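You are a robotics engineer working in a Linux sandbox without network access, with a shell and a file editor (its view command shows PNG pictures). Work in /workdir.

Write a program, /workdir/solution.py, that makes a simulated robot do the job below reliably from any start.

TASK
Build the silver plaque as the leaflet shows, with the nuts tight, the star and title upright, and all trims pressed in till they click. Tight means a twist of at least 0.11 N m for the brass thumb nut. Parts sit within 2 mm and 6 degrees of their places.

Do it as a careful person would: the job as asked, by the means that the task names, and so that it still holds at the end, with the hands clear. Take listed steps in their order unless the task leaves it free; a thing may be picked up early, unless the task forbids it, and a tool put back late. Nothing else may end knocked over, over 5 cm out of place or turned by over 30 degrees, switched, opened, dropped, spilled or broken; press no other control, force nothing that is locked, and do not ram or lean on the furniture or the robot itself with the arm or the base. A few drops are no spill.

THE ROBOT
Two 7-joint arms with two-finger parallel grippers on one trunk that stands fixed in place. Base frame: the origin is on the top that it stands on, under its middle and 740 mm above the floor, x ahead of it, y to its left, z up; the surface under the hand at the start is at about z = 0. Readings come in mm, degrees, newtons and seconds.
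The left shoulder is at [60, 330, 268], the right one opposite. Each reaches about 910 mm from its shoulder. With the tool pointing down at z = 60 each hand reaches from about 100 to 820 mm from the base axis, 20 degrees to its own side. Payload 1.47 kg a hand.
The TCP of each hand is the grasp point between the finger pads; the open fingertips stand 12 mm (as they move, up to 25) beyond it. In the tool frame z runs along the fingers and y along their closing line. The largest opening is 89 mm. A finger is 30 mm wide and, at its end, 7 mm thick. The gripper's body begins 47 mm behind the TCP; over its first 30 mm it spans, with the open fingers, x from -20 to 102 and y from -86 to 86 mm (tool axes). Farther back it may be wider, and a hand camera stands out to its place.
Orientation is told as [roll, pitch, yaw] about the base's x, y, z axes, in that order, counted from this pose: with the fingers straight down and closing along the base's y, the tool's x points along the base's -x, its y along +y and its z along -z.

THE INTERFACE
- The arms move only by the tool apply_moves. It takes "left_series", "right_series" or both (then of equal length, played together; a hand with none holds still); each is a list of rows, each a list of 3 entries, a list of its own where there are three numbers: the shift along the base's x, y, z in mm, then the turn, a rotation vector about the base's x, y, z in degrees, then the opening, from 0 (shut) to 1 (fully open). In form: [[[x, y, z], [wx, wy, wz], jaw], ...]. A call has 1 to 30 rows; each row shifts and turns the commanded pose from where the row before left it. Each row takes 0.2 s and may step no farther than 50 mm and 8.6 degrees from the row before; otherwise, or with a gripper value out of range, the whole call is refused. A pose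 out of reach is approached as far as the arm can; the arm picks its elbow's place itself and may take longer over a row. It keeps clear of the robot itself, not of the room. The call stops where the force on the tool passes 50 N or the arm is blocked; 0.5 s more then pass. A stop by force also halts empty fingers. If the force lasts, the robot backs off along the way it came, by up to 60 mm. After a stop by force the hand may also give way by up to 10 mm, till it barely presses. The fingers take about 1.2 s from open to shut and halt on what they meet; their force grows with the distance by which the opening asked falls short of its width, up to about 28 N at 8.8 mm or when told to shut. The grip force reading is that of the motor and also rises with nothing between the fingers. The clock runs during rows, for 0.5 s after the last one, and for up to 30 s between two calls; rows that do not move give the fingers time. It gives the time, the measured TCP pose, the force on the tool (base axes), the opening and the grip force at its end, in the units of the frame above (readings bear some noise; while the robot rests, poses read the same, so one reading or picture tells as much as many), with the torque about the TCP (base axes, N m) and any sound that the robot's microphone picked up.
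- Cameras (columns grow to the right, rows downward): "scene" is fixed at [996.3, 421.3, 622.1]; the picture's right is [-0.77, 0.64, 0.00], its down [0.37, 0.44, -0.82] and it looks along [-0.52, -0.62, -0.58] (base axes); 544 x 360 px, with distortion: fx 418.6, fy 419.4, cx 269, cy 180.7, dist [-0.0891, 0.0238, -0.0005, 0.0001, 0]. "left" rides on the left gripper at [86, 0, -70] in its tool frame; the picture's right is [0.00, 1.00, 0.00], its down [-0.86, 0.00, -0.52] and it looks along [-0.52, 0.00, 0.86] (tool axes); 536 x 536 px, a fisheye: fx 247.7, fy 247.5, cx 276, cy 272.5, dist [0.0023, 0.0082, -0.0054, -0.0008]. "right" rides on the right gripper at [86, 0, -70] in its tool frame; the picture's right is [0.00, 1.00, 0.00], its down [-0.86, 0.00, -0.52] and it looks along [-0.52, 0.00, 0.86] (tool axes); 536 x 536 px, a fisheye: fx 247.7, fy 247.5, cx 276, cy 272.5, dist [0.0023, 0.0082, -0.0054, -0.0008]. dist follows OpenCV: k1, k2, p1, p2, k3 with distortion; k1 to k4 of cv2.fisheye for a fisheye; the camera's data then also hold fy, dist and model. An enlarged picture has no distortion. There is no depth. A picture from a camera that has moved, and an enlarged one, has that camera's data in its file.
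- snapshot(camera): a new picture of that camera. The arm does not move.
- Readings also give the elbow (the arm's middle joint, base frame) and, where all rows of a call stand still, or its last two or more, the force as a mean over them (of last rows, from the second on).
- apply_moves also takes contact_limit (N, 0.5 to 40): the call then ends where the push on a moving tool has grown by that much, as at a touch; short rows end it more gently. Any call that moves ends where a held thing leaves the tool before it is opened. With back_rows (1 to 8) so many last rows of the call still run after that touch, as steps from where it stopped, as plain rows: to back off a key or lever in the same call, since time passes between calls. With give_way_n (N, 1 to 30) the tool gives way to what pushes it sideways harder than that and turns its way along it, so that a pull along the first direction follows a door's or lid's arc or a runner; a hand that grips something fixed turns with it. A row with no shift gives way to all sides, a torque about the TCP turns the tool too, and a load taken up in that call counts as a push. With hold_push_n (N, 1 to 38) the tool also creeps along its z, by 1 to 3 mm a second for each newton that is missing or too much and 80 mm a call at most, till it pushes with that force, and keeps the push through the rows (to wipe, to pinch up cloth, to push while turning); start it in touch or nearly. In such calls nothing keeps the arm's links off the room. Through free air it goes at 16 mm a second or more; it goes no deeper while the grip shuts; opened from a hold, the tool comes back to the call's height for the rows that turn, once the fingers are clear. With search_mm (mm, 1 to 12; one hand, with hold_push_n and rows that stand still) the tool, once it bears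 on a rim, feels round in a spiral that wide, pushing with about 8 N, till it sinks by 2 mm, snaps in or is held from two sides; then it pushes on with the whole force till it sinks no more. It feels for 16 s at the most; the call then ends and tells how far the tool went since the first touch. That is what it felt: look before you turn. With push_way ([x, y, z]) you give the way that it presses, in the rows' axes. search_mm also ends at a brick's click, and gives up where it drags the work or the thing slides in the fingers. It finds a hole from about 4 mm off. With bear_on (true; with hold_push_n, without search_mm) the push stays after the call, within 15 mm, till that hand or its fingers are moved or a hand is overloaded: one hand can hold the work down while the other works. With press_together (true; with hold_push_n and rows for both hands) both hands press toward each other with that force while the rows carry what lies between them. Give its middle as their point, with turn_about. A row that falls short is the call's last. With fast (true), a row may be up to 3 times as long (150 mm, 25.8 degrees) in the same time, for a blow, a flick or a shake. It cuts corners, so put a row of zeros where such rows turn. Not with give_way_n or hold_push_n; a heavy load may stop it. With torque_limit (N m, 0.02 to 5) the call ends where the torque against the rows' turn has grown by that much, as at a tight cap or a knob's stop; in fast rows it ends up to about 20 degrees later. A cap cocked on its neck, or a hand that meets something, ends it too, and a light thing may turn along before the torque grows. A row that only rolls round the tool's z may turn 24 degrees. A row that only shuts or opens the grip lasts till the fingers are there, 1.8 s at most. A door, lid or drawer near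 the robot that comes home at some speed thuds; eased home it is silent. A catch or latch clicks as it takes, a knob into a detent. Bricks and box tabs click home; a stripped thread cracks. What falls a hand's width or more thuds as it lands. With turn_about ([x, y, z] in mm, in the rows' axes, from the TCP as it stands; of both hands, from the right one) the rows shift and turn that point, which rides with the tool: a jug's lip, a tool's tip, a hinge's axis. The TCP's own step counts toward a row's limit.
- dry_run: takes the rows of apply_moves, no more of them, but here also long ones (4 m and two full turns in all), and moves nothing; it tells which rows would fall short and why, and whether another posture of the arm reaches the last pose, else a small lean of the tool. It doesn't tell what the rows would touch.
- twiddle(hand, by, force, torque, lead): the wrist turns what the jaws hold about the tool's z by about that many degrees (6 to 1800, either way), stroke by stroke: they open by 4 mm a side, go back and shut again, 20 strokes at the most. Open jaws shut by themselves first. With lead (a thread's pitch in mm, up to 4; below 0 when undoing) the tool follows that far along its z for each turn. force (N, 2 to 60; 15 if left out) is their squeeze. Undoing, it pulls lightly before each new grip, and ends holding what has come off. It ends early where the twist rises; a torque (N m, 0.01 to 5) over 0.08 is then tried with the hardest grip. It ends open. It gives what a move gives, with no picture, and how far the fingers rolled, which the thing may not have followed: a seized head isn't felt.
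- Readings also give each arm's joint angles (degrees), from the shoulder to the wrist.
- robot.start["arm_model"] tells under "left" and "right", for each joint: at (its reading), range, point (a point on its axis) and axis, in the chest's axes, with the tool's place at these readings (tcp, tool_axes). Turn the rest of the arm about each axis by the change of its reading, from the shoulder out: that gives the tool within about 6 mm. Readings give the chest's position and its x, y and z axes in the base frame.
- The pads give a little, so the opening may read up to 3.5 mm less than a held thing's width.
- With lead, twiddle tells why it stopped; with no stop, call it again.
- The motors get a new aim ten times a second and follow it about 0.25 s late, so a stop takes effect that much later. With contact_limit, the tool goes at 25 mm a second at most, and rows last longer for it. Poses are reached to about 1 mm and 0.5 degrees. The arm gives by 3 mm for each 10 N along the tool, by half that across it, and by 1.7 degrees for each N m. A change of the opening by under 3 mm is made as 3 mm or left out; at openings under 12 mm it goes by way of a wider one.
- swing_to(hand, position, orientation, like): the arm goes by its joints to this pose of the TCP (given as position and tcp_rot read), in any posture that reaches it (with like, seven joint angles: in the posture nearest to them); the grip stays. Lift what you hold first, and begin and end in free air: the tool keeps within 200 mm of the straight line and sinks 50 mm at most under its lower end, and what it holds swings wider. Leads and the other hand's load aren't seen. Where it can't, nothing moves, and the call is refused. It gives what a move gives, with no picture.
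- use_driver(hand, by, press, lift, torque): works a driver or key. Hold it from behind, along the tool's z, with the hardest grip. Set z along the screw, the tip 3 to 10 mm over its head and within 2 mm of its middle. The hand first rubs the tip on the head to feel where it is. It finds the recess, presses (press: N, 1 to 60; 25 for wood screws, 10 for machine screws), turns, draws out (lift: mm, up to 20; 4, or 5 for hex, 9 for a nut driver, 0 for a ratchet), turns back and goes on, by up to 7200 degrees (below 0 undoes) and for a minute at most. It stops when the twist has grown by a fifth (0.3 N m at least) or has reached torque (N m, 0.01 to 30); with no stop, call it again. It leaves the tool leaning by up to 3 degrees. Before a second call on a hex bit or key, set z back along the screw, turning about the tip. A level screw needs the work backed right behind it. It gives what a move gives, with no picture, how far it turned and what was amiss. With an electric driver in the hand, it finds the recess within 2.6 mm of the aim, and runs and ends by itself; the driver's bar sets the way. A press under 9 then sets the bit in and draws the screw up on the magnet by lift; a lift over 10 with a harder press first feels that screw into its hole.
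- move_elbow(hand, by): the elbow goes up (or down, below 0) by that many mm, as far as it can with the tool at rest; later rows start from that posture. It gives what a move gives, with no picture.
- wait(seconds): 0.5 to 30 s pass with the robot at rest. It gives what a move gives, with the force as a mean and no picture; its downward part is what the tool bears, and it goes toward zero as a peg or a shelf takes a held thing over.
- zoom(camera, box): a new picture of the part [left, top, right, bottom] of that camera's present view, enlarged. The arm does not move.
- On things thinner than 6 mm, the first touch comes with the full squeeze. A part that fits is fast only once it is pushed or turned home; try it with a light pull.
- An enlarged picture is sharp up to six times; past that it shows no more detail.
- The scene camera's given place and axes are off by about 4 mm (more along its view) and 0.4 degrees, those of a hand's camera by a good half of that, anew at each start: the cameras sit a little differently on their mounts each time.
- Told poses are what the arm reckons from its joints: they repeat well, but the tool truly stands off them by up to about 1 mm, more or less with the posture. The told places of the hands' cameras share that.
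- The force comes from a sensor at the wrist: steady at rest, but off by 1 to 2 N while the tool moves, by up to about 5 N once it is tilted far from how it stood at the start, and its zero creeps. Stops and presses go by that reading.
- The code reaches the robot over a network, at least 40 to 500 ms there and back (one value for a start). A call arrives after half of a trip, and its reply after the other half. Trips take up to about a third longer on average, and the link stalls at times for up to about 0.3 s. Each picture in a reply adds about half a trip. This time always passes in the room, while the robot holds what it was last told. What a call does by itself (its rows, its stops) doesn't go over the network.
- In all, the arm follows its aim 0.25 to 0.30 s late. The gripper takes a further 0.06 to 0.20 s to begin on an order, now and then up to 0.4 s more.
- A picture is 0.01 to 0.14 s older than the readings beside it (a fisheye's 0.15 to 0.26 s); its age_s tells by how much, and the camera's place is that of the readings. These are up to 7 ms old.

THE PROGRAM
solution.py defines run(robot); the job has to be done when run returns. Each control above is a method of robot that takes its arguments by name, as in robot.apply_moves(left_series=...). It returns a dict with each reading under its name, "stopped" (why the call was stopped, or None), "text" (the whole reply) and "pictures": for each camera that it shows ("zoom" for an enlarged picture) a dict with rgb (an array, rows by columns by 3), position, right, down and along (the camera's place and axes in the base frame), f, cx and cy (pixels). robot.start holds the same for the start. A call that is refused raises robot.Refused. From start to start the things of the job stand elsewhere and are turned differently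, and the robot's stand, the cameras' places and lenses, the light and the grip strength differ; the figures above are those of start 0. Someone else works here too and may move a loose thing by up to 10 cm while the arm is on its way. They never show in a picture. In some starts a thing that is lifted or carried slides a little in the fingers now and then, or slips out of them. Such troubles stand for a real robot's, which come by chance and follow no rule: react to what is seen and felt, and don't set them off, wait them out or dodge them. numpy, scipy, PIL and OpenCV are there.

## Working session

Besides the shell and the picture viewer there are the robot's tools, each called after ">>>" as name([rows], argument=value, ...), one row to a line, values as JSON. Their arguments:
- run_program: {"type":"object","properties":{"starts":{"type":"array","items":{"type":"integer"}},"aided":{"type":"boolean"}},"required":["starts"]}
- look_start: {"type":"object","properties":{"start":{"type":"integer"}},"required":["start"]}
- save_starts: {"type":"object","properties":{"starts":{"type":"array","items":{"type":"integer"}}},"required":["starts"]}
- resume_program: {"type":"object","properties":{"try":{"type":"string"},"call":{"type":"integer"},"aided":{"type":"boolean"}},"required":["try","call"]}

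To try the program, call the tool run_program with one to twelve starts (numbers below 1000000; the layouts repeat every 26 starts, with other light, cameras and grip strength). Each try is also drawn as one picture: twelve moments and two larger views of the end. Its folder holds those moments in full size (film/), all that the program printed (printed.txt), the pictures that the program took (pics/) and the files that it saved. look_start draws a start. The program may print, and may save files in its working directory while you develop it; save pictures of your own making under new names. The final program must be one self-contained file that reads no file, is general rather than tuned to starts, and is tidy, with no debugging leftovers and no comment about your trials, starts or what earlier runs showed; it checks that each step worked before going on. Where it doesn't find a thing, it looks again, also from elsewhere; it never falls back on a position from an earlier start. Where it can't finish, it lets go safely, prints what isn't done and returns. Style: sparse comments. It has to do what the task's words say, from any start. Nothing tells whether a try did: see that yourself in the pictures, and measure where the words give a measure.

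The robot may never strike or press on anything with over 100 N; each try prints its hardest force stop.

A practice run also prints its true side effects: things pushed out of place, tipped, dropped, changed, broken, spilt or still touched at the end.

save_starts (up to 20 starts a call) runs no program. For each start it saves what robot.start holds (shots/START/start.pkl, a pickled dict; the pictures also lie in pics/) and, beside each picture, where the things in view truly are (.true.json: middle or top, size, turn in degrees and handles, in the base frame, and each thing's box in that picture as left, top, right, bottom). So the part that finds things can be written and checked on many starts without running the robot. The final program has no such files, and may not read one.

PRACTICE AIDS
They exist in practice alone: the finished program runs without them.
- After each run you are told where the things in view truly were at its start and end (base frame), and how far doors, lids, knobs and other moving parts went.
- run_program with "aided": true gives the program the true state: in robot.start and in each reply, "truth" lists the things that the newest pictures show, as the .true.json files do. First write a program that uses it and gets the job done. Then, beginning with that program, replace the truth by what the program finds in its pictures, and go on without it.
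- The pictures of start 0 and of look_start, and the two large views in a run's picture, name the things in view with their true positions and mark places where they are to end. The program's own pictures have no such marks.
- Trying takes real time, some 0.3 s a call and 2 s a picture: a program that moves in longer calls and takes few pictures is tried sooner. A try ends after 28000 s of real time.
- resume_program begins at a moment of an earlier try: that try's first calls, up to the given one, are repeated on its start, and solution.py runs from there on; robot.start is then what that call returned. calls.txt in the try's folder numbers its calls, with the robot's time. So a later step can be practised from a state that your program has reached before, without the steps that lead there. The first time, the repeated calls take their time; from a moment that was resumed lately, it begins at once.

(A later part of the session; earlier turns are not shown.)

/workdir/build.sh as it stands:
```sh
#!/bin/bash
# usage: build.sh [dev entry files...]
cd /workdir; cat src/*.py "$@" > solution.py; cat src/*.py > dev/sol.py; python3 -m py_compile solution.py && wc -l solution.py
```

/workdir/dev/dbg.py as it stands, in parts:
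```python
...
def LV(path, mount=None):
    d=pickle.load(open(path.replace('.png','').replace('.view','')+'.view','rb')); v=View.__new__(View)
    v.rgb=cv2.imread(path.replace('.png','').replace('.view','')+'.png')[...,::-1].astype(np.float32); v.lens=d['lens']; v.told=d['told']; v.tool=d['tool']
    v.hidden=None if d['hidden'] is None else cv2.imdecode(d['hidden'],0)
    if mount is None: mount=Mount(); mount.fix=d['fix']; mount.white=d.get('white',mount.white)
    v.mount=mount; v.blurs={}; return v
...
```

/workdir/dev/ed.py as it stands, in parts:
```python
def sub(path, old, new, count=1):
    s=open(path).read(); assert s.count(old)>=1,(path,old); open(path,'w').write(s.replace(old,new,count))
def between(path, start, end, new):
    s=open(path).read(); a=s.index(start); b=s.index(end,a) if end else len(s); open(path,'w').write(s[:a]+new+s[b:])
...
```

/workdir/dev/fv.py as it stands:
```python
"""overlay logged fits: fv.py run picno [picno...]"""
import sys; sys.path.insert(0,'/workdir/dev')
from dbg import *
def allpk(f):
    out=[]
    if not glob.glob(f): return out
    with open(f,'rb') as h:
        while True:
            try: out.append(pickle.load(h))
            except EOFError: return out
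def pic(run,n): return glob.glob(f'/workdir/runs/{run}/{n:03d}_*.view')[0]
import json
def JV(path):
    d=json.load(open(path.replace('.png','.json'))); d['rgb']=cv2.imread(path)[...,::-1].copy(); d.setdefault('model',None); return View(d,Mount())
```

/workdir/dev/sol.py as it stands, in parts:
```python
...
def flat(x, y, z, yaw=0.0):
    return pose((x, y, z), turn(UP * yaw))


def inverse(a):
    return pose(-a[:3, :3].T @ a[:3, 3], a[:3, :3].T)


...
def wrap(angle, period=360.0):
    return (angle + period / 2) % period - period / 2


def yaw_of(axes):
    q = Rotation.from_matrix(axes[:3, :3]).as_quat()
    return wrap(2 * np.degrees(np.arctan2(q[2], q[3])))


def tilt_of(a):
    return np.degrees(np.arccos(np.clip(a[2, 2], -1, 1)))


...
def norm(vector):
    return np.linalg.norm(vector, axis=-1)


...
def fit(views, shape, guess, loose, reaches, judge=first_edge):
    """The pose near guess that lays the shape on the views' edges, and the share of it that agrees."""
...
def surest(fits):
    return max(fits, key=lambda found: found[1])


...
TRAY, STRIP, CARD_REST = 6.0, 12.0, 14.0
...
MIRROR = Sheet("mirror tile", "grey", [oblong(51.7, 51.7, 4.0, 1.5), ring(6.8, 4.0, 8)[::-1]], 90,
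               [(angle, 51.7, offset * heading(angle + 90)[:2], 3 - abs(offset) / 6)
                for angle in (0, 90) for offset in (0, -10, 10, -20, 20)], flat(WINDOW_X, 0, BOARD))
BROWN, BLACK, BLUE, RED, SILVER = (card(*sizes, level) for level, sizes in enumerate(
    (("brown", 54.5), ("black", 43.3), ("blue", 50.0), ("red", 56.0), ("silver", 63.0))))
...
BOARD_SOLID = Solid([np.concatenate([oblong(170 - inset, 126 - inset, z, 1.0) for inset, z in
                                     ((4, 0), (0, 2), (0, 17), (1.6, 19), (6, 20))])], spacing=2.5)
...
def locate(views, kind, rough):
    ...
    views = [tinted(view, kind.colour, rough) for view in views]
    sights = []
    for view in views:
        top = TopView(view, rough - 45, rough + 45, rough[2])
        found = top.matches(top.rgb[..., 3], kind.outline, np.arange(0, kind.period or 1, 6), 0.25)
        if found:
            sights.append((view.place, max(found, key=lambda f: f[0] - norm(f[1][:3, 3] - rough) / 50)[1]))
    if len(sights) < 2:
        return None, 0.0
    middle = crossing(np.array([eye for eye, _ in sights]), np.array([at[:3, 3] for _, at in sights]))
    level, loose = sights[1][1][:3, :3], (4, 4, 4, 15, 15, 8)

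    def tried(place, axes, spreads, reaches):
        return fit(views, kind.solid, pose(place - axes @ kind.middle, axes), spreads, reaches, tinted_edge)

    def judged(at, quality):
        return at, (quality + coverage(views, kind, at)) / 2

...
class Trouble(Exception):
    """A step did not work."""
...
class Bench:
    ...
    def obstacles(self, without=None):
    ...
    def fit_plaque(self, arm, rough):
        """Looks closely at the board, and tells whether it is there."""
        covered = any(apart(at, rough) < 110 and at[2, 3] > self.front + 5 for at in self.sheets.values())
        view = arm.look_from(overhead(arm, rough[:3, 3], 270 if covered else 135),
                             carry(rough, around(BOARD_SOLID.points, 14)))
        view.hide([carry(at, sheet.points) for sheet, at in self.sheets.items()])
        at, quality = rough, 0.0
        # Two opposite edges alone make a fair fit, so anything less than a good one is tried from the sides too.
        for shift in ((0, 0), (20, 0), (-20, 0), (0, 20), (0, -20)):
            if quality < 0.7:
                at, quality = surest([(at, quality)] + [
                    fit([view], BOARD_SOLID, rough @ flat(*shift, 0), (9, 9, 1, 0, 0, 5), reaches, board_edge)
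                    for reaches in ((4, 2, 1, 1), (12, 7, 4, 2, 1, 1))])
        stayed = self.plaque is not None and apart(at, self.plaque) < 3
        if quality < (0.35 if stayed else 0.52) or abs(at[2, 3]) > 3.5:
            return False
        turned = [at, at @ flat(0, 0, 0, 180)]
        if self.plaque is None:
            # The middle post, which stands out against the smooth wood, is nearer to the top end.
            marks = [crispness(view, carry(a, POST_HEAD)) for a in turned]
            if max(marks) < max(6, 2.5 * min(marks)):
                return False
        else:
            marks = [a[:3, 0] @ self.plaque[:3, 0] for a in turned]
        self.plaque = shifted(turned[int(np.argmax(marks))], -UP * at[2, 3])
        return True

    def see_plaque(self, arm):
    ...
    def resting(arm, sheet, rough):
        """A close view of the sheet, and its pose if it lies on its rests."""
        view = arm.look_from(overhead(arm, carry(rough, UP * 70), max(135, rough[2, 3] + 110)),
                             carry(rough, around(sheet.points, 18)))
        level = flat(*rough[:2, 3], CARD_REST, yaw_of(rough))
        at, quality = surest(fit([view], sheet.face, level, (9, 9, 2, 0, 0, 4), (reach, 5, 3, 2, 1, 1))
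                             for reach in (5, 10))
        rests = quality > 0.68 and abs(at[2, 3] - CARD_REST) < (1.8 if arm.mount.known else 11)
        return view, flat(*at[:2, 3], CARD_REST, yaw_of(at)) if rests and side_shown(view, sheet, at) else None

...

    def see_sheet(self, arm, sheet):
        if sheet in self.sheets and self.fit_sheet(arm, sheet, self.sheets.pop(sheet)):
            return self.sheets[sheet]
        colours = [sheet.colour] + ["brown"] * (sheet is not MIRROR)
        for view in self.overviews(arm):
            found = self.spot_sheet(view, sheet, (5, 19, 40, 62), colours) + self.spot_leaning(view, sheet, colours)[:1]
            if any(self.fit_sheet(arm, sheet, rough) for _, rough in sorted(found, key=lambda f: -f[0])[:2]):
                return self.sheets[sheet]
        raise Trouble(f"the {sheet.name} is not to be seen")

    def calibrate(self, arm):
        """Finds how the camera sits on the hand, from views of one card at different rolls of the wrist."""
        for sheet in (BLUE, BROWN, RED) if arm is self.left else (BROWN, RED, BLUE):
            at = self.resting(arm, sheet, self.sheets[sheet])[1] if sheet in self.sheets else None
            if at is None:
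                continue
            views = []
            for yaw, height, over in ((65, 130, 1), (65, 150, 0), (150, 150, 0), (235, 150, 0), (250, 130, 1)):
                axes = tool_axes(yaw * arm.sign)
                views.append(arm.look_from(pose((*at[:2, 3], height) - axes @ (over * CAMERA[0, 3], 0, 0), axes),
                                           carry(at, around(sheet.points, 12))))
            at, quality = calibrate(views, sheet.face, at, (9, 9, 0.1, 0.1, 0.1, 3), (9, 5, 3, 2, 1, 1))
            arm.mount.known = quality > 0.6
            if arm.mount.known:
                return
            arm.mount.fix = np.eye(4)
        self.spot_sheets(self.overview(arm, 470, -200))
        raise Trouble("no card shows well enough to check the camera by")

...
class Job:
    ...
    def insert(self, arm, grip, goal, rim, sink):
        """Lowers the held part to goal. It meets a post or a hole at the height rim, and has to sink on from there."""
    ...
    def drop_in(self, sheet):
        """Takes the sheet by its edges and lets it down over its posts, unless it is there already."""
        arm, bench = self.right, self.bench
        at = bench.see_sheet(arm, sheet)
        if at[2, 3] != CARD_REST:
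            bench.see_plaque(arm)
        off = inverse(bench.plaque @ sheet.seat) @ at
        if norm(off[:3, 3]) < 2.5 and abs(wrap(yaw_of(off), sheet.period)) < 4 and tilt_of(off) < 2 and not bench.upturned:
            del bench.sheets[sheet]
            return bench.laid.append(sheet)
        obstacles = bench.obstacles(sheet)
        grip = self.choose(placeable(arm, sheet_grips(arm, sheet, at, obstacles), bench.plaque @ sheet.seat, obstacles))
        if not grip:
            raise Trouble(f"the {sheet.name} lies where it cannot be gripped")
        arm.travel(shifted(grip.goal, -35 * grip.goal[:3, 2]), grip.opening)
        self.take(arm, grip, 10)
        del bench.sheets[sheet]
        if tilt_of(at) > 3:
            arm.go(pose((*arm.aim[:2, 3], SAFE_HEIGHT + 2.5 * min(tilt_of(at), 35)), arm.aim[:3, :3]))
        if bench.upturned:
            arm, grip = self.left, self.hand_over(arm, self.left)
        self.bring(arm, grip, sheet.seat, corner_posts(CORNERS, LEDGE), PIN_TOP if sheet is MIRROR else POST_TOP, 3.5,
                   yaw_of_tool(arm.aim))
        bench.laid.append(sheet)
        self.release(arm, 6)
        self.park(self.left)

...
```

```bash
cd /workdir && grep -n "TROUBLE\|DROP\|TAKE\|LOCSHEET" runs/037_start24/log.txt | tail -32 | cut -c1-170; ls runs/037_start24/*.png | tail -30 | xargs -n1 basename | tr '\n' ' '; cat mont.py; cat dev/dbg.py | head -50
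```

```text
380:   TAKE blue card [ 426.21 -244.31   35.48] yaw -87 held [ -0.   -36.5   21.48] open 69.0 score 11.8
390:   DROP blue card at [432.6 -65.8 123.9] in plaque [-36.39  -0.17 123.9 ]
391:!!!! TROUBLE dropped on purpose ['lay', 'drop_in', 'bring2', 'bring', 'travel', 'go', 'play2']
401:   LOCSHEET blue card [ 440.19 -104.43   16.74] tilt 42 yaw 100.0 q 0.20 from [ 438.  -104.5    0. ] tilt 0 yaw 100.0
410:   LOCSHEET blue card [394.84 -68.83  62.95] tilt 0 yaw -171.2 q 0.83 from [394.  -72.5  57. ] tilt 0 yaw -170.0
418:   TAKE blue card [430.77 -63.23  84.67] yaw -81 held [ -0.   -36.5   21.48] open 69.0 score 11.8
450:   TAKE red card [ 586.73 -355.65   35.99] yaw -90 held [ -0.   -38.    21.99] open 66.0 score 11.8
456:   DROP red card at [ 428.4 -189.5  131.1] in plaque [-14.41 122.1  131.1 ]
457:!!!! TROUBLE dropped on purpose ['lay', 'drop_in', 'bring2', 'bring', 'see_plaque', 'fit_plaque', 'look_from', 'travel', 'go', 'play2']
467:   LOCSHEET red card [ 424.74 -225.38   13.03] tilt 6 yaw -179.7 q 0.93 from [ 424.   -223.39   14.  ] tilt 0 yaw -180.0
475:   TAKE red card [ 460.17 -225.26   38.96] yaw -90 held [ -0.   -38.    21.99] open 66.0 score 11.8
511:   TAKE silver card [ 430.45 -469.59   36.59] yaw -90 held [ -0.   -39.75  22.58] open 62.5 score 11.7
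517:   DROP silver card at [ 406.6 -246.   128.1] in plaque [ 15.83 174.2  128.1 ]
518:!!!! TROUBLE dropped on purpose ['lay', 'drop_in', 'bring2', 'bring', 'see_plaque', 'fit_plaque', 'look_from', 'travel', 'go', 'play2']
528:   LOCSHEET silver card [ 364.68 -245.03    6.04] tilt 0 yaw -178.5 q 0.86 from [ 364.  -247.9    0. ] tilt 0 yaw -180.0
536:   TAKE silver card [ 404.4  -243.98   28.66] yaw -88 held [ -0.   -39.75  22.58] open 62.5 score 11.8
539:!!!! TROUBLE the fingers met something over the silver card ['lay', 'drop_in', '_take2', 'take', 'close_on']
551:   LOCSHEET silver card [ 364.67 -245.05    6.3 ] tilt 0 yaw -178.5 q 0.90 from [ 364.68 -245.03    6.04] tilt 0 yaw -178.5
559:   TAKE silver card [ 346.62 -283.81   32.04] yaw -178 held [ 19.   -38.25  25.82] open 21.5 score 8.8
562:!!!! TROUBLE the fingers met something over the silver card ['lay', 'drop_in', '_take2', 'take', 'close_on']
574:   LOCSHEET silver card [ 364.69 -245.03    6.14] tilt 0 yaw -178.5 q 0.90 from [ 364.67 -245.05    6.3 ] tilt 0 yaw -178.5
582:   TAKE silver card [ 344.71 -207.3    32.  ] yaw -179 held [19.   38.25 25.82] open 21.5 score 8.8
586:!!!! TROUBLE the fingers met something over the silver card ['lay', 'drop_in', '_take2', 'take', 'close_on']
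598:   LOCSHEET silver card [ 364.72 -245.04    6.35] tilt 0 yaw -178.6 q 0.85 from [ 364.69 -245.03    6.14] tilt 0 yaw -178.5
606:   TAKE silver card [ 404.45 -244.14   28.96] yaw -89 held [ -0.   -39.75  22.58] open 62.5 score 11.8
611:!!!! TROUBLE the fingers met something over the silver card ['lay', 'drop_in', '_take2', 'take', 'close_on']
623:   LOCSHEET silver card [ 364.75 -245.16    6.43] tilt 0 yaw -178.5 q 0.90 from [ 364.72 -245.04    6.35] tilt 0 yaw -178.6
631:   TAKE silver card [ 344.74 -207.56   32.46] yaw -179 held [19.   38.25 25.82] open 21.5 score 8.8
634:!!!! TROUBLE the fingers met something over the silver card ['lay', 'drop_in', '_take2', 'take', 'close_on']
646:   LOCSHEET silver card [ 364.79 -244.93    6.26] tilt 0 yaw -178.5 q 0.87 from [ 364.75 -245.16    6.43] tilt 0 yaw -178.5
657:   TAKE silver card [ 346.75 -283.74   31.92] yaw -179 held [ 19.   -38.25  25.82] open 21.5 score 8.8
660:!!!! TROUBLE the fingers met something over the silver card ['lay', 'drop_in', '_take2', 'take', 'close_on']
117_check_held.png 118_sight.png 119_look_from.png 120_overviews.png 121_look_from.png 122_look_from.png 123_look_from.png 124_look_from.png 125_look_from.png 126_look_from.png 127_look_from.png 128_look_from.png 129_look_from.png 130_look_from.png 131_look_from.png 132_look_from.png 133_look_from.png 134_look_from.png 135_look_from.png 136_look_from.png 137_look_from.png 138_look_from.png 139_look_from.png 140_look_from.png 141_look_from.png 142_look_from.png 143_look_from.png 144_look_from.png 145_look_from.png film.png import sys,cv2,numpy as np
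def mont(out, files, cols=3, size=None):
    g=[]
    for f in files:
        im=cv2.imread(f) if isinstance(f,str) else f
        if im is None: continue
        if size: im=cv2.resize(im,(size,int(round(im.shape[0]*size/im.shape[1]))),interpolation=cv2.INTER_AREA if size<im.shape[1] else cv2.INTER_CUBIC)
        if isinstance(f,str): cv2.putText(im,f.split('/')[-1][:-4],(3,14),0,0.5,(0,255,255),1)
        g.append(im)
    H=max(i.shape[0] for i in g); W=max(i.shape[1] for i in g)
    rows=(len(g)+cols-1)//cols
    o=np.zeros((rows*H,cols*W,3),np.uint8)
    for k,i in enumerate(g): o[k//cols*H:k//cols*H+i.shape[0],k%cols*W:k%cols*W+i.shape[1]]=i
    cv2.imwrite(out,o)
if __name__=='__main__':
    cols=int(sys.argv[1]); size=int(sys.argv[2]); mont('/workdir/v/a.png',sys.argv[3:],cols,size or None)
import sys; sys.path.insert(0,'/workdir'); sys.path.insert(0,'/workdir/dev')
from sol import *
import pickle, glob, json
from vis import load, loadj
from mont import mont
np.set_printoptions(precision=2, suppress=True, linewidth=160)
def V(path, mount): return View(load(path), mount)
def overlay(view, items, k=1, crop=None):
    im = cv2.resize(view.rgb[..., 2::-1].astype(np.uint8), None, fx=k, fy=k, interpolation=cv2.INTER_CUBIC)
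    allp=[]
    for (shape, at), col in zip(items, [(0,255,255),(255,0,255),(0,0,255),(255,255,0)]*9):
        p, t = shape.contour(carry(inverse(at), view.place)); u = (view.project(carry(at, p)) + .5) * k - .5; allp.append(u)
        for q in u:
            if abs(q).max()<1e4: cv2.circle(im, tuple(int(round(v*8)) for v in q), 5, col, -1, cv2.LINE_AA, 3)
    if crop:
        u=np.concatenate(allp); c=(u.min(0)+u.max(0))/2; r=(u.max(0)-u.min(0)).max()/2*crop
        im=cv2.getRectSubPix(im,(int(2*r),int(2*r)),tuple(map(float,c)))
    return im
def p6(a): return np.r_[a[:3,3], turn_of(a[:3,:3])]
def show(ims, cols=3, size=500): mont('/workdir/v/a.png', ims, cols, size)
def rect(hx,hy,c=0,cx=0,cy=0,z=0):
    p=[(hx,hy-c),(hx-c,hy),(-hx+c,hy),(-hx,hy-c),(-hx,-hy+c),(-hx+c,-hy),(hx-c,-hy),(hx,-hy+c)] if c else [(hx,hy),(-hx,hy),(-hx,-hy),(hx,-hy)]
    return np.array([(x+cx,y+cy,z) for x,y in p],float)
def rectify(view, at, x0,x1,y0,y1,z=0,res=0.1,grid=5):
    X,Y=np.meshgrid(np.arange(x0,x1,res),np.arange(y1,y0,-res))
    im=cv2.remap(view.rgb,*view.project(carry(at,np.stack([X,Y,X*0+z],-1))).astype(np.float32).transpose(2,0,1),cv2.INTER_CUBIC)
    im=np.clip(im,0,255).astype(np.uint8)[...,::-1].copy()
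    if grid:
        for x in np.arange(np.ceil(x0/grid)*grid,x1,grid):
            for y in np.arange(np.ceil(y0/grid)*grid,y1,grid):
                cv2.circle(im,(int(round((x-x0)/res)),int(round((y1-y)/res))),2 if (x%(2*grid)==0 and y%(2*grid)==0) else 1,(0,255,255) if x or y else (0,0,255),-1)
    return im
def LV(path, mount=None):
    d=pickle.load(open(path.replace('.png','').replace('.view','')+'.view','rb')); v=View.__new__(View)
    v.rgb=cv2.imread(path.replace('.png','').replace('.view','')+'.png')[...,::-1].astype(np.float32); v.lens=d['lens']; v.told=d['told']; v.tool=d['tool']
    v.hidden=None if d['hidden'] is None else cv2.imdecode(d['hidden'],0)
    if mount is None: mount=Mount(); mount.fix=d['fix']; mount.white=d.get('white',mount.white)
    v.mount=mount; v.blurs={}; return v
def rundir(i): return f'/workdir/runs/005_start{i}' if i<2 else f'/workdir/runs/006_start{i}' if i<14 else f'/workdir/runs/007_start{i}'

import sol
BYNAME={k.name:k for k in sol.KINDS}
def captures(run):
    found,white=pickle.load(open(run+'/found.pkl','rb'))
    for n,(k,s,a) in enumerate(found):
        vs=[LV(f) for f in sorted(glob.glob(f'{run}/*_p{n:02d}_*.view'))]
        for v in vs: v.mount.white=white
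        yield n,BYNAME[k],a,vs
```

```bash
cd /workdir && python3 mont.py 3 620 runs/037_start24/{001_look_from,120_overviews,121_look_from,122_look_from,123_look_from,145_look_from}.png; grep -A4 "TAKE silver card \[ 404.4 \|TAKE silver card \[ 346.62\|TAKE silver card \[ 344.71" runs/037_start24/log.txt | cut -c1-230
```

```text
   TAKE silver card [ 404.4  -243.98   28.66] yaw -88 held [ -0.   -39.75  22.58] open 62.5 score 11.8
#367 641s r play2<go<close_on 3 [404.3, -243.5, 38.4] [0.1, -0.1, -88.7] F [0.4, -0.2, 0.2] Tz 0.0 gap 61.9 0.1 q [44, 2, -30, 153, 2, 26, -78] 
#368 642s r play2<feel<close_on 4 [405.1, -243.7, 34.4] [0.2, -0.1, -88.7] F [0.4, -0.4, 1.0] Tz -0.01 gap 61.9 0.2 q [44, 3, -29, 153, 3, 25, -79] ['stopped in row 4 (right hand): the force on th']
!!!! TROUBLE the fingers met something over the silver card ['lay', 'drop_in', '_take2', 'take', 'close_on']
#369 644s r play2<grip<release 1 [404.2, -244.8, 34.5] [0.2, -0.1, -88.7] F [0.6, -0.2, 0.3] Tz -0.01 gap 67.3 0.0 q [44, 2, -29, 153, 2, 25, -79] 
--
   TAKE silver card [ 346.62 -283.81   32.04] yaw -178 held [ 19.   -38.25  25.82] open 21.5 score 8.8
#381 664s r play2<go<close_on 3 [346.6, -284.0, 41.7] [-0.2, 0.3, -178.3] F [0.4, -0.4, 0.2] Tz 0.0 gap 21.2 0.0 q [19, -11, -11, 166, -4, 25, 10] 
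#382 666s r play2<feel<close_on 4 [347.0, -284.2, 36.9] [-0.2, 0.3, -178.3] F [0.6, -0.6, 0.7] Tz -0.02 gap 21.2 0.1 q [19, -9, -11, 166, -4, 23, 10] ['stopped in row 4 (right hand): the force on th']
!!!! TROUBLE the fingers met something over the silver card ['lay', 'drop_in', '_take2', 'take', 'close_on']
#383 667s r play2<grip<release 1 [347.3, -284.1, 37.7] [-0.3, 0.3, -178.3] F [-0.2, -1.4, 3.5] Tz 0.0 gap 25.9 0.1 q [19, -10, -11, 166, -4, 24, 10] 
--
   TAKE silver card [ 344.71 -207.3    32.  ] yaw -179 held [19.   38.25 25.82] open 21.5 score 8.8
#395 689s r play2<go<close_on 3 [344.4, -208.0, 41.5] [0.0, -0.1, -178.2] F [0.5, -0.2, 0.1] Tz -0.01 gap 21.2 0.0 q [26, -7, -3, 162, -1, 25, 22] 
#396 690s r play2<settle<close_on 3 [345.2, -207.1, 41.5] [0.0, 0.0, -178.7] F [0.6, -0.2, 0.2] Tz 0.0 gap 21.2 0.0 q [26, -7, -3, 161, -1, 25, 23] 
#397 692s r play2<feel<close_on 5 [345.2, -207.1, 39.1] [0.0, 0.0, -178.7] F [-0.4, -0.5, 2.8] Tz 0.0 gap 21.2 0.1 q [26, -6, -3, 161, -1, 25, 23] ['stopped in row 3 (right hand): the force on th']
!!!! TROUBLE the fingers met something over the silver card ['lay', 'drop_in', '_take2', 'take', 'close_on']
```

View /workdir/v/a.png

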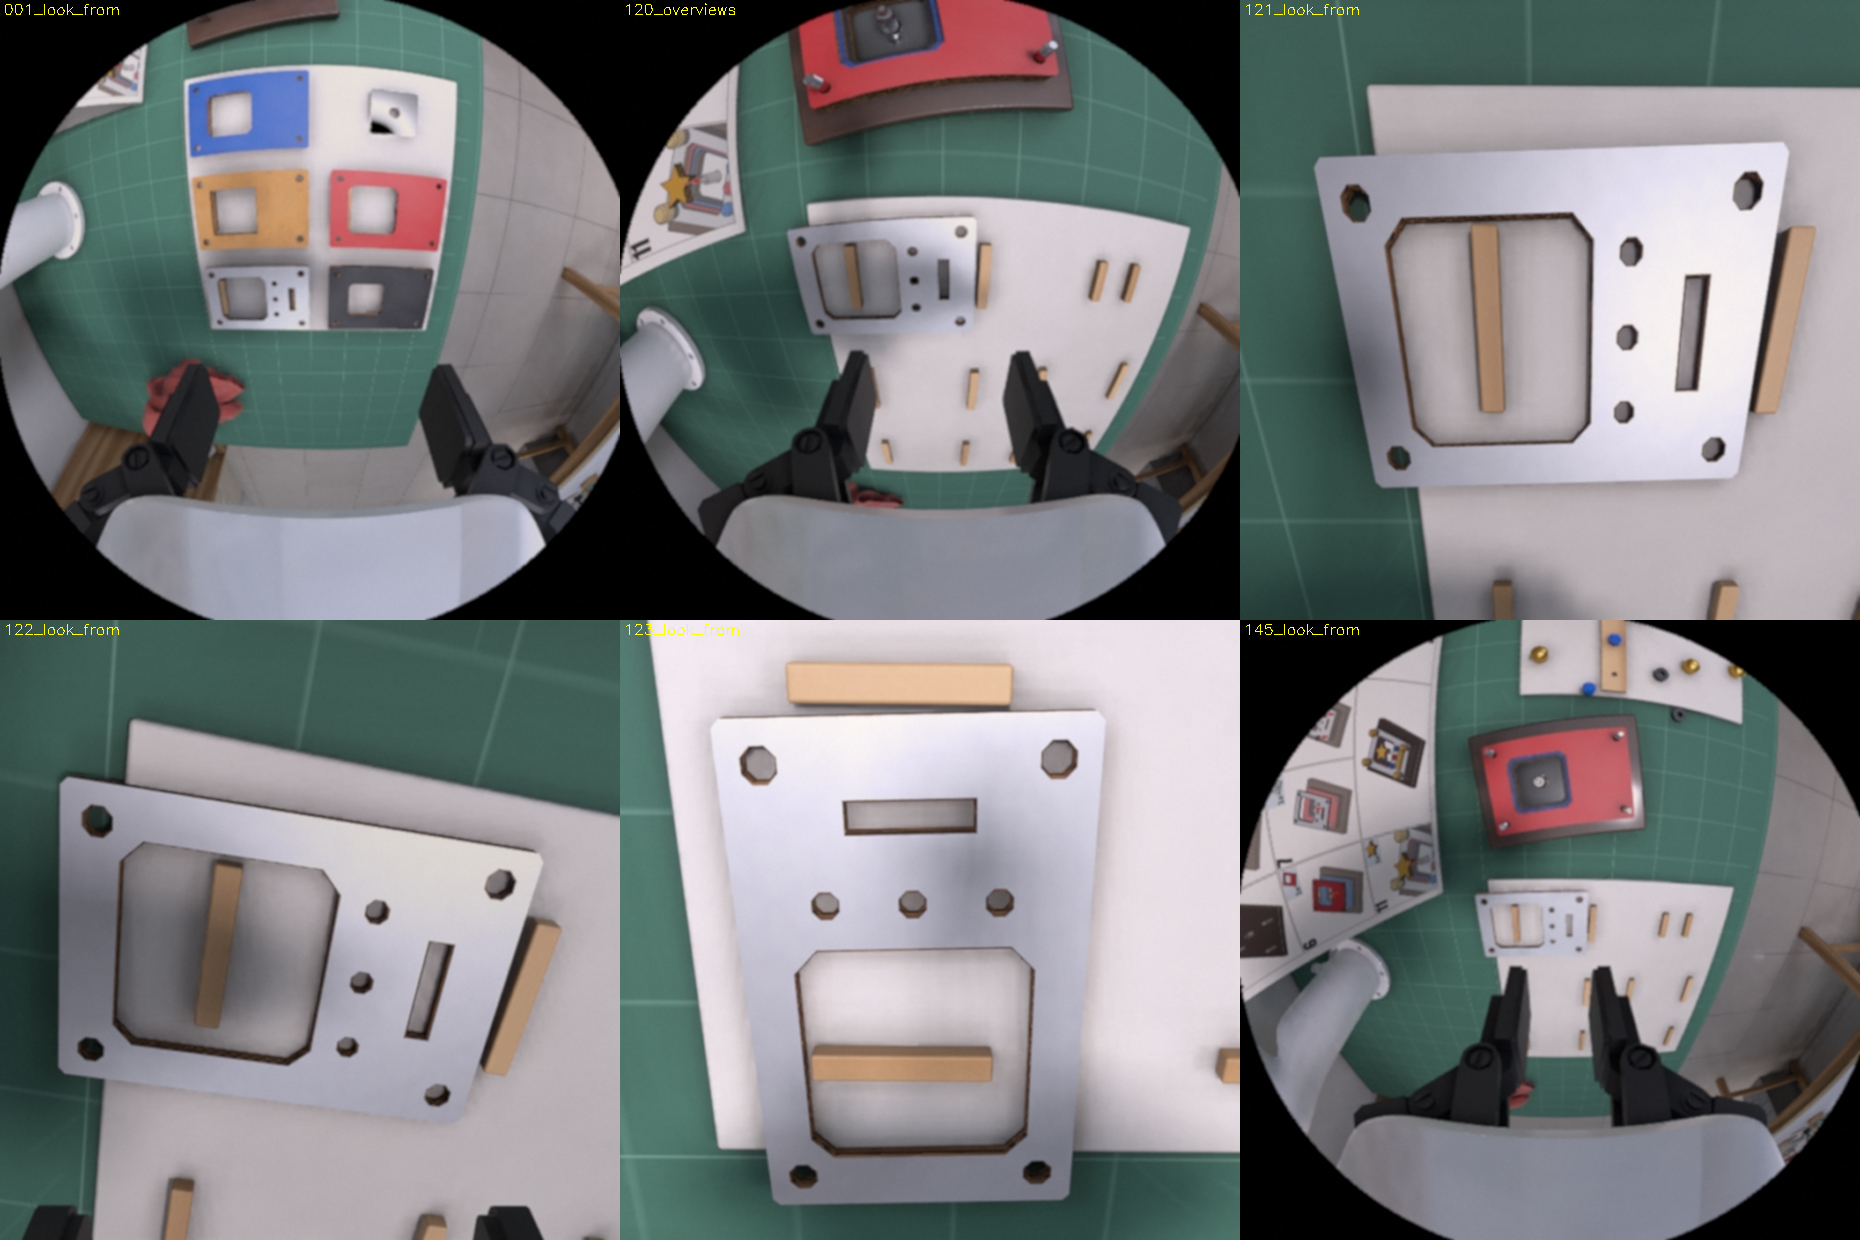

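```bash
cd /workdir && grep -n "resting\|calibrate\|TROUBLE\|====" runs/037_start3/log.txt | head -40 | cut -c1-190; sed -n 150,269p src/b_vision.py
```

```text
1:==== step 0 finding the parts after call 0 real 0
8:   fit surest<resting<calibrate [ 393.22 -196.07   10.53] tilt 0 yaw 180.0 d [-0.78  0.83 -3.47  0.    0.   -0.02] q 0.42
9:   fit surest<resting<calibrate [ 393.22 -195.04   10.52] tilt 0 yaw -180.0 d [-0.78  1.86 -3.48  0.    0.    0.01] q 0.43
12:   fit surest<resting<calibrate [ 393.32 -308.4    10.68] tilt 0 yaw 180.0 d [ 1.32  0.5  -3.32  0.    0.   -0.03] q 0.49
13:   fit surest<resting<calibrate [ 393.32 -308.38   10.67] tilt 0 yaw 180.0 d [ 1.32  0.52 -3.33  0.    0.   -0.03] q 0.49
16:   fit surest<resting<calibrate [ 551.04 -309.51   10.9 ] tilt 0 yaw 179.9 d [ 3.04 -0.61 -3.1   0.    0.   -0.13] q 0.38
17:   fit surest<resting<calibrate [ 551.06 -308.73   10.85] tilt 0 yaw 179.9 d [ 3.06  0.17 -3.15  0.    0.   -0.1 ] q 0.40
21:!!!! TROUBLE no card shows well enough to check the camera by ['find_parts', 'calibrate']
24:   fit surest<resting<calibrate [ 393.24 -187.36   11.3 ] tilt 0 yaw 179.9 d [-2.76  0.04 -2.7   0.    0.   -0.07] q 0.98
25:   fit surest<resting<calibrate [ 393.24 -187.36   11.3 ] tilt 0 yaw 179.9 d [-2.76  0.04 -2.7   0.    0.   -0.07] q 0.98
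26:   fit side_shown<resting<calibrate [ 393.17 -187.34   11.3 ] tilt 0 yaw 179.9 d [-0.08  0.01  0.    0.    0.    0.  ] q 0.95
37:   calibrate [ 390.15 -190.08   14.  ] tilt 0 yaw -179.9 q 0.91 [ 1.9  -1.41 -4.39 -0.04  0.31  0.01]
151:==== step 2 readying the right hand after call 122 real 273
155:   fit surest<resting<calibrate [ 391.72 -298.25   12.19] tilt 0 yaw 180.0 d [-4.28  1.15 -1.81  0.    0.   -0.02] q 0.42
156:   fit surest<resting<calibrate [ 391.72 -297.58   12.16] tilt 0 yaw 180.0 d [-4.28  1.82 -1.84  0.    0.   -0.03] q 0.40
159:   fit surest<resting<calibrate [ 549.18 -296.85   11.51] tilt 0 yaw 180.0 d [-0.82  2.55 -2.49  0.    0.   -0.01] q 0.45
160:   fit surest<resting<calibrate [ 549.18 -296.85   11.51] tilt 0 yaw 180.0 d [-0.82  2.55 -2.49  0.    0.   -0.01] q 0.45
163:   fit surest<resting<calibrate [ 391.53 -187.07   11.8 ] tilt 0 yaw -180.0 d [-4.47  0.33 -2.2   0.    0.    0.01] q 0.60
164:   fit surest<resting<calibrate [ 391.53 -187.07   11.8 ] tilt 0 yaw -180.0 d [-4.47  0.33 -2.2   0.    0.    0.01] q 0.60
167:!!!! TROUBLE no card shows well enough to check the camera by ['change_hands', 'calibrate']
170:   fit surest<resting<calibrate [ 391.69 -308.73   11.99] tilt 0 yaw -180.0 d [-0.31 -2.33 -2.01  0.    0.    0.01] q 0.98
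171:   fit surest<resting<calibrate [ 391.69 -308.73   11.99] tilt 0 yaw -180.0 d [-0.31 -2.33 -2.01  0.    0.    0.01] q 0.98
172:   fit side_shown<resting<calibrate [ 391.64 -308.76   11.99] tilt 0 yaw -180.0 d [-0.05 -0.03  0.    0.    0.    0.  ] q 0.96
183:   calibrate [ 390.67 -305.59   14.  ] tilt 0 yaw 179.9 q 0.92 [-0.   -1.52 -3.52 -0.02 -0.17 -0.02]
184:==== step 3 brown card after call 143 real 316
187:   fit surest<resting<fit_sheet [ 390.96 -305.7    13.97] tilt 0 yaw 179.9 d [-1.04  0.7  -0.03  0.    0.   -0.13] q 0.99
188:   fit surest<resting<fit_sheet [ 390.96 -305.7    13.97] tilt 0 yaw 179.9 d [-1.04  0.7  -0.03  0.    0.   -0.13] q 0.99
189:   fit side_shown<resting<fit_sheet [ 390.93 -305.7    13.97] tilt 0 yaw 179.9 d [-0.02  0.    0.    0.    0.    0.  ] q 0.97
200:!!!! TROUBLE dropped on purpose ['lay', 'drop_in', 'bring2', 'bring', 'see_plaque', 'fit_plaque', 'look_from', 'travel', 'go', 'play2']
204:   fit surest<resting<fit_sheet [ 390.93 -306.59   14.16] tilt 0 yaw -179.8 d [ 0.93 -0.92  0.16  0.    0.    0.18] q 0.99
205:   fit surest<resting<fit_sheet [ 390.93 -306.59   14.16] tilt 0 yaw -179.8 d [ 0.93 -0.92  0.16  0.    0.    0.18] q 0.99
206:   fit side_shown<resting<fit_sheet [ 390.91 -306.6    14.16] tilt 0 yaw -179.8 d [-0.02 -0.    0.    0.    0.    0.  ] q 0.97
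235:==== step 4 mirror tile after call 175 real 399
238:   fit surest<resting<fit_sheet [ 548.51 -191.4    13.13] tilt 0 yaw -0.1 d [ 2.51  3.   -0.87  0.    0.   -0.15] q 0.90
239:   fit surest<resting<fit_sheet [ 548.51 -191.4    13.13] tilt 0 yaw -0.1 d [ 2.51  3.   -0.87  0.    0.   -0.15] q 0.90
240:   fit side_shown<resting<fit_sheet [ 548.53 -191.38   13.13] tilt 0 yaw -0.1 d [0.02 0.02 0.   0.   0.   0.  ] q 0.77
250:!!!! TROUBLE dropped on purpose ['lay', 'drop_in', 'bring2', 'bring', 'see_plaque', 'fit_plaque', 'look_from', 'travel', 'go', 'play2']
254:   fit surest<resting<fit_sheet [ 530.58 -173.65    7.4 ] tilt 0 yaw 12.9 d [-1.42 -3.04 -6.6   0.    0.    2.89] q 0.67
255:   fit surest<resting<fit_sheet [ 530.59 -173.65    7.39] tilt 0 yaw 12.9 d [-1.41 -3.04 -6.61  0.    0.    2.89] q 0.67
277:!!!! TROUBLE dropped on purpose ['lay', 'drop_in', 'bring2', 'bring', 'see_plaque', 'fit_plaque', 'look_from', 'travel', 'go', 'play2']
        hulls = [plane(loop) for loop in loops]
        found = [rim for side, rim in self.rims if side * (eye[2] - rim[0][0, 2]) > 0.25 * norm(eye)]
        for loop in loops:
            points, tangents = along_loop(loop, self.spacing)
            keep, seen = np.ones(len(points), bool), plane(points)
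            for other, hull in zip(loops, hulls):
                if other is not loop:
                    side, to = np.roll(hull, -1, 0) - hull, seen[:, None] - hull
                    keep &= (side[:, 0] * to[..., 1] - side[:, 1] * to[..., 0] < -0.05 * norm(side)).any(1)
            found.append((points[keep], tangents[keep]))
        return tuple(np.concatenate(part) for part in zip(*found))


def first_edge(profile, steps):
    """Favours the first change of colour on the way out of a matt face."""
    change = norm(np.gradient(profile, axis=1))
    strayed = np.maximum.accumulate(norm(profile - profile[:, :2].mean(1, keepdims=True)), 1)
    before = np.pad(strayed, ((0, 0), (5, 0)))[:, :-5]
    return change, change * np.exp(-(before / 45) ** 2)


def any_edge(profile, steps):
    """Favours the nearest clear edge, however strong the others are."""
    change = norm(np.gradient(profile, axis=1)) * 150 / (profile.mean(-1) + 40)
    return change, np.minimum(change, 6 + change / 8)


class Edges:
    """The edges that one view shows near a shape's contour."""

    def __init__(self, view, shape, at, reach, judge):
        self.view = view
        points, tangents = shape.contour(carry(inverse(at), view.place))
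        pixels = view.project(carry(at, points))
        along = view.project(carry(at, points + 0.1 * tangents)) - pixels
        along /= np.maximum(norm(along), 1e-9)[:, None]
        outward = along[:, ::-1] * (-1, 1)
        scale = view.scale(carry(at, points))
        span = max(reach * np.median(scale), 4.0)
        steps = np.linspace(-span, span, 2 * min(int(span / 0.7), 20) + 1)
        lines = pixels[:, None] + steps[:, None] * outward[:, None]
        width = min(0.25 * shape_spacing(points) * np.median(scale), 3.0)
        blurred = view.blurred(0.6 * (steps[1] - steps[0]))
        profile = sum(view.sample(lines + k * width * along[:, None], blurred) for k in (-1, 0, 1)) / 3
        change, liking = judge(profile, steps)
        peak = (change[:, 1:-1] >= change[:, :-2]) & (change[:, 1:-1] >= change[:, 2:])
        liking = liking[:, 1:-1] * peak * np.exp(-0.7 * (steps[1:-1] / span) ** 2)
        best, rows = liking.argmax(1) + 1, np.arange(len(points))
        low, top, high = (change[rows, best + k] for k in (-1, 0, 1))
        offset = steps[best] + (steps[1] - steps[0]) * 0.5 * (high - low) / np.maximum(2 * top - low - high, 1e-6)
        offset = np.clip(offset, -span, span)
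        keep = view.shows(lines[:, [0, -1]]).all(1)
        self.share_shown = keep.mean()
        self.points, self.outward, self.scale = points[keep], outward[keep], scale[keep]
        self.found = (pixels + offset[:, None] * outward)[keep]
        self.weight = np.clip(liking.max(1) / 6, 0, 1)[keep]

    def miss(self, at, fix=None):
        camera = None if fix is None else self.view.told @ fix
        return ((self.view.project(carry(at, self.points), camera) - self.found) * self.outward).sum(1) / self.scale


def shape_spacing(points):
    return np.median(norm(np.diff(points, axis=0)))


def nudged(a, step, middle=np.zeros(3)):
    axes = turn(step[3:]) @ a[:3, :3]
    return pose(carry(a, middle) + step[:3] - axes @ middle, axes)


def descend(misses, weight, step, loose, width):
    """Robust least squares on a step that is held near zero by the spreads in loose."""
    loose, step = np.asarray(loose, float), step.copy()
    free = np.flatnonzero(loose)
    for _ in range(4):
        miss = misses(step)
        slope = np.column_stack([(misses(step + 0.01 * np.eye(len(step))[k]) - miss) / 0.01 for k in free])
        trust = weight / (1 + (miss / width) ** 2) ** 2 / 0.5 ** 2
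        system = slope.T @ (slope * trust[:, None]) + np.diag(loose[free] ** -2)
        step[free] -= np.linalg.solve(system, slope.T @ (trust * miss) + step[free] / loose[free] ** 2)
    return step


def fit(views, shape, guess, loose, reaches, judge=first_edge):
    """The pose near guess that lays the shape on the views' edges, and the share of it that agrees."""
    step, middle = np.zeros(6), UP * shape.points[:, 2].mean()
    for reach in reaches:
        edges = [Edges(view, shape, nudged(guess, step, middle), reach, judge) for view in views]
        weight = np.concatenate([e.weight for e in edges])

        def misses(trial):
            at = nudged(guess, trial, middle)
            return np.concatenate([e.miss(at) for e in edges])

        if len(weight) < 12:
            return guess, 0.0
        step = descend(misses, weight, step, loose, 0.5 * reach)
    return nudged(guess, step, middle), float(np.mean(weight * np.exp(-(misses(step) / 0.5) ** 2)))


def surest(fits):
    return max(fits, key=lambda found: found[1])


def calibrate(views, shape, guess, loose, reaches, judge=first_edge):
    """Fits the shape and the camera's mount together; the views must differ by rolls of the wrist."""
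    mount = views[0].mount
    step, first = np.zeros(12), mount.fix
    for reach in reaches:
        edges = [Edges(view, shape, nudged(guess, step[:6]), reach, judge) for view in views]
        weight = np.concatenate([e.weight for e in edges])

        def misses(trial):
            at, fix = nudged(guess, trial[:6]), nudged(first, trial[6:])
            return np.concatenate([e.miss(at, fix) for e in edges])

        step = descend(misses, weight, step, (*loose, 2, 2, 3, 0.3, 0.3, 0.3), 0.5 * reach)
        mount.fix = nudged(first, step[6:])
    return nudged(guess, step[:6]), float(np.mean(weight * np.exp(-(misses(step) / 0.5) ** 2)))
```

```bash
cd /workdir && cat dev/ed.py && cat > /tmp/e1.py <<'EOF'
import sys; sys.path.insert(0,'/workdir/dev')
from ed import *
sub(B,'''def calibrate(views, shape, guess''','''def fit_about(view, shape, rough, step, loose, all_reaches, judge=first_edge):
    """Two opposite edges alone make a fair fit, so anything less than a good one is tried from the sides too."""
    best = rough, 0.0
    for x, y in ((0, 0), (step, 0), (-step, 0), (0, step), (0, -step)):
        if best[1] < 0.7:
            best = surest([best] + [fit([view], shape, rough @ flat(x, y, 0), loose, reaches, judge)
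                                    for reaches in all_reaches])
    return best


def calibrate(views, shape, guess''')
sub(G,'''        at, quality = rough, 0.0
        # Two opposite edges alone make a fair fit, so anything less than a good one is tried from the sides too.
        for shift in ((0, 0), (20, 0), (-20, 0), (0, 20), (0, -20)):
            if quality < 0.7:
                at, quality = surest([(at, quality)] + [
                    fit([view], BOARD_SOLID, rough @ flat(*shift, 0), (9, 9, 1, 0, 0, 5), reaches, board_edge)
                    for reaches in ((4, 2, 1, 1), (12, 7, 4, 2, 1, 1))])
''','''        at, quality = fit_about(view, BOARD_SOLID, rough, 20, (9, 9, 1, 0, 0, 5), ((4, 2, 1, 1), (12, 7, 4, 2, 1, 1)),
                                board_edge)
''')
sub(G,'''        level = flat(*rough[:2, 3], CARD_REST, yaw_of(rough))
        at, quality = surest(fit([view], sheet.face, level, (9, 9, 2, 0, 0, 4), (reach, 5, 3, 2, 1, 1))
                             for reach in (5, 10))
''','''        at, quality = fit_about(view, sheet.face, flat(*rough[:2, 3], CARD_REST, yaw_of(rough)), 9, (9, 9, 2, 0, 0, 4),
                                [(reach, 5, 3, 2, 1, 1) for reach in (5, 10)])
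''')
sub(G,'''    def see_sheet(self, arm, sheet):
''','''    def see_sheet(self, arm, sheet):
        """The sheet's pose, or None if no view shows it."""
''')
sub(G,'''        raise Trouble(f"the {sheet.name} is not to be seen")
''','''        return None
''')
sub(H,'''        at = bench.see_sheet(arm, sheet)
        if at[2, 3] != CARD_REST:
            bench.see_plaque(arm)
        off = inverse(bench.plaque @ sheet.seat) @ at
        if norm(off[:3, 3]) < 2.5 and abs(wrap(yaw_of(off), sheet.period)) < 4 and tilt_of(off) < 2 and not bench.upturned:
            del bench.sheets[sheet]
            return bench.laid.append(sheet)
''','''        at = bench.see_sheet(arm, sheet)
        if at is None or at[2, 3] != CARD_REST:
            bench.see_plaque(arm)
        # In its seat the tile is hard to tell from the window round it; the pat shows whether it is there.
        if sheet is MIRROR if at is None else bench.seated(sheet):
            bench.sheets.pop(sheet, None)
            return bench.laid.append(sheet)
        if at is None:
            raise Trouble(f"the {sheet.name} is not to be seen")
''')
sub(G,'''    def calibrate(self, arm):''','''    def seated(self, sheet):
        off = inverse(self.plaque @ sheet.seat) @ self.sheets[sheet]
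        square = abs(wrap(yaw_of(off), sheet.period)) < 4 and tilt_of(off) < 2
        return square and norm(off[:3, 3]) < 2.5 and not self.upturned

    def calibrate(self, arm):''')
EOF
python3 /tmp/e1.py && ./build.sh && cat > /tmp/t1.py <<'EOF'
import sys; sys.path.insert(0,'/workdir/dev')
from fv import *
for n,w,guess,at,q in allpk('/workdir/runs/037_start3/fits.pkl'):
    if 'resting<calibrate' in w and w.startswith('surest'):
        v=LV(pic('037_start3',n))
        best=max(((s.name,)+fit_about(v,s.face,guess,9,(9,9,2,0,0,4),[(r,5,3,2,1,1) for r in (5,10)]) for s in (BLUE,BROWN,RED)),key=lambda t:t[2])
        print(n,round(q,2),best[0],best[1][:3,3],round(best[2],2))
EOF
python3 /tmp/t1.py
```

```text
def sub(path, old, new, count=1):
    s=open(path).read(); assert s.count(old)>=1,(path,old); open(path,'w').write(s.replace(old,new,count))
def between(path, start, end, new):
    s=open(path).read(); a=s.index(start); b=s.index(end,a) if end else len(s); open(path,'w').write(s[:a]+new+s[b:])
A,B,C,D,E,F,G,H=('/workdir/src/'+n+'.py' for n in 'a_geometry b_vision c_parts d_finding e_arm f_planning g_bench h_job'.split())
2160 solution.py
3 0.42 blue card [ 393.21 -186.47   10.46] 0.94
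3 0.43 blue card [ 393.21 -186.47   10.46] 0.94
4 0.49 brown card [ 393.32 -301.08   10.69] 0.98
4 0.49 brown card [ 393.32 -301.08   10.69] 0.98
5 0.38 red card [ 551.08 -300.99   10.76] 0.93
5 0.4 red card [ 551.08 -300.99   10.76] 0.93
7 0.98 blue card [ 393.24 -187.36   11.3 ] 0.98
7 0.98 blue card [ 393.24 -187.36   11.3 ] 0.98
60 0.42 brown card [ 391.71 -308.77   12.22] 0.98
60 0.4 brown card [ 391.71 -308.77   12.22] 0.98
61 0.45 red card [ 549.17 -308.66   11.56] 0.98
61 0.45 red card [ 549.17 -308.66   11.56] 0.98
62 0.6 blue card [ 391.52 -194.54   11.75] 0.98
62 0.6 blue card [ 391.52 -194.54   11.75] 0.98
64 0.98 brown card [ 391.69 -308.73   11.99] 0.98
64 0.98 brown card [ 391.69 -308.73   11.99] 0.98
```

```bash
cd /workdir && cat > /tmp/e2.py <<'EOF'
import sys; sys.path.insert(0,'/workdir/dev')
from ed import *
between(H,'''        if at is None or at[2, 3] != CARD_REST:
''','''        obstacles = bench.obstacles(sheet)
''','''        if at is None and sheet is not MIRROR:
            raise Trouble(f"the {sheet.name} is not to be seen")
        if at is None or at[2, 3] != CARD_REST:
            bench.see_plaque(arm)
        # In its seat the tile is hard to tell from the window round it; the pat shows whether it is there.
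        if at is None or bench.seated(sheet):
            bench.sheets.pop(sheet, None)
            return bench.laid.append(sheet)
''')
EOF
python3 /tmp/e2.py; ./build.sh; grep -n "DROP\|LOCSHEET" runs/037_start9/log.txt | sed -n 1,16p | cut -c1-150; python3 mont.py 3 600 runs/037_start9/{077,078,079,087,088,089}_*.png
```

```text
2160 solution.py
176:   DROP brown card at [464.7 -23.2 135.6] in plaque [  4.54  85.14 135.6 ]
187:   LOCSHEET brown card [434.46 -23.41  19.8 ] tilt 1 yaw -163.7 q 0.96 from [434.   -25.32  14.  ] tilt 0 yaw -165.0
229:   LOCSHEET mirror tile [ 601.07 -134.88    6.43] tilt 11 yaw 89.5 q 0.39 from [ 596.  -131.2   15. ] tilt 0 yaw 80.0
247:   DROP mirror tile at [466.  -23.4 135.3] in plaque [  4.25  86.01 135.3 ]
258:   LOCSHEET mirror tile [446.12  62.18  18.53] tilt 4 yaw 3.1 q 0.56 from [446.    62.27  15.  ] tilt 0 yaw 0.0
268:   LOCSHEET mirror tile [503.07 -53.34   9.81] tilt 12 yaw -1.0 q 0.89 from [500.   -49.73  15.  ] tilt 0 yaw 0.0
294:   DROP mirror tile at [446.   61.5  84.2] in plaque [19.02  0.11 84.2 ]
309:   LOCSHEET mirror tile [533.72 195.59  82.04] tilt 50 yaw 1.3 q 0.37 from [530.   192.95  58.  ] tilt 0 yaw 0.0
318:   LOCSHEET mirror tile [399.44 182.69  54.17] tilt 10 yaw -0.7 q 0.34 from [406.   192.95  58.  ] tilt 0 yaw 0.0
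330:   LOCSHEET mirror tile [ 503.89 -329.81   33.12] tilt 42 yaw -2.6 q 0.35 from [ 508.   -326.22   58.  ] tilt 0 yaw 0.0
339:   LOCSHEET mirror tile [ 601.11 -122.72    2.39] tilt 1 yaw 90.1 q 0.32 from [ 598.   -126.22    1.  ] tilt 0 yaw 85.0
350:   LOCSHEET mirror tile [370.77 -92.32  -5.94] tilt 20 yaw 0.1 q 0.52 from [368.   -92.02   1.  ] tilt 0 yaw 0.0
359:   LOCSHEET mirror tile [ 525.58 -189.64   46.83] tilt 32 yaw 1.4 q 0.38 from [ 520.   -184.02   58.  ] tilt 0 yaw 0.0
370:   LOCSHEET mirror tile [ 529.11 -341.54    1.47] tilt 34 yaw -0.3 q 0.35 from [ 526.   -335.62    1.  ] tilt 0 yaw 0.0
379:   LOCSHEET mirror tile [371.   -92.02  -5.18] tilt 19 yaw -0.1 q 0.52 from [362.   -97.62   1.  ] tilt 0 yaw 0.0
392:   LOCSHEET mirror tile [ 508.23 -343.55   34.68] tilt 46 yaw -0.2 q 0.42 from [ 502.   -342.62   58.  ] tilt 0 yaw 0.0
```

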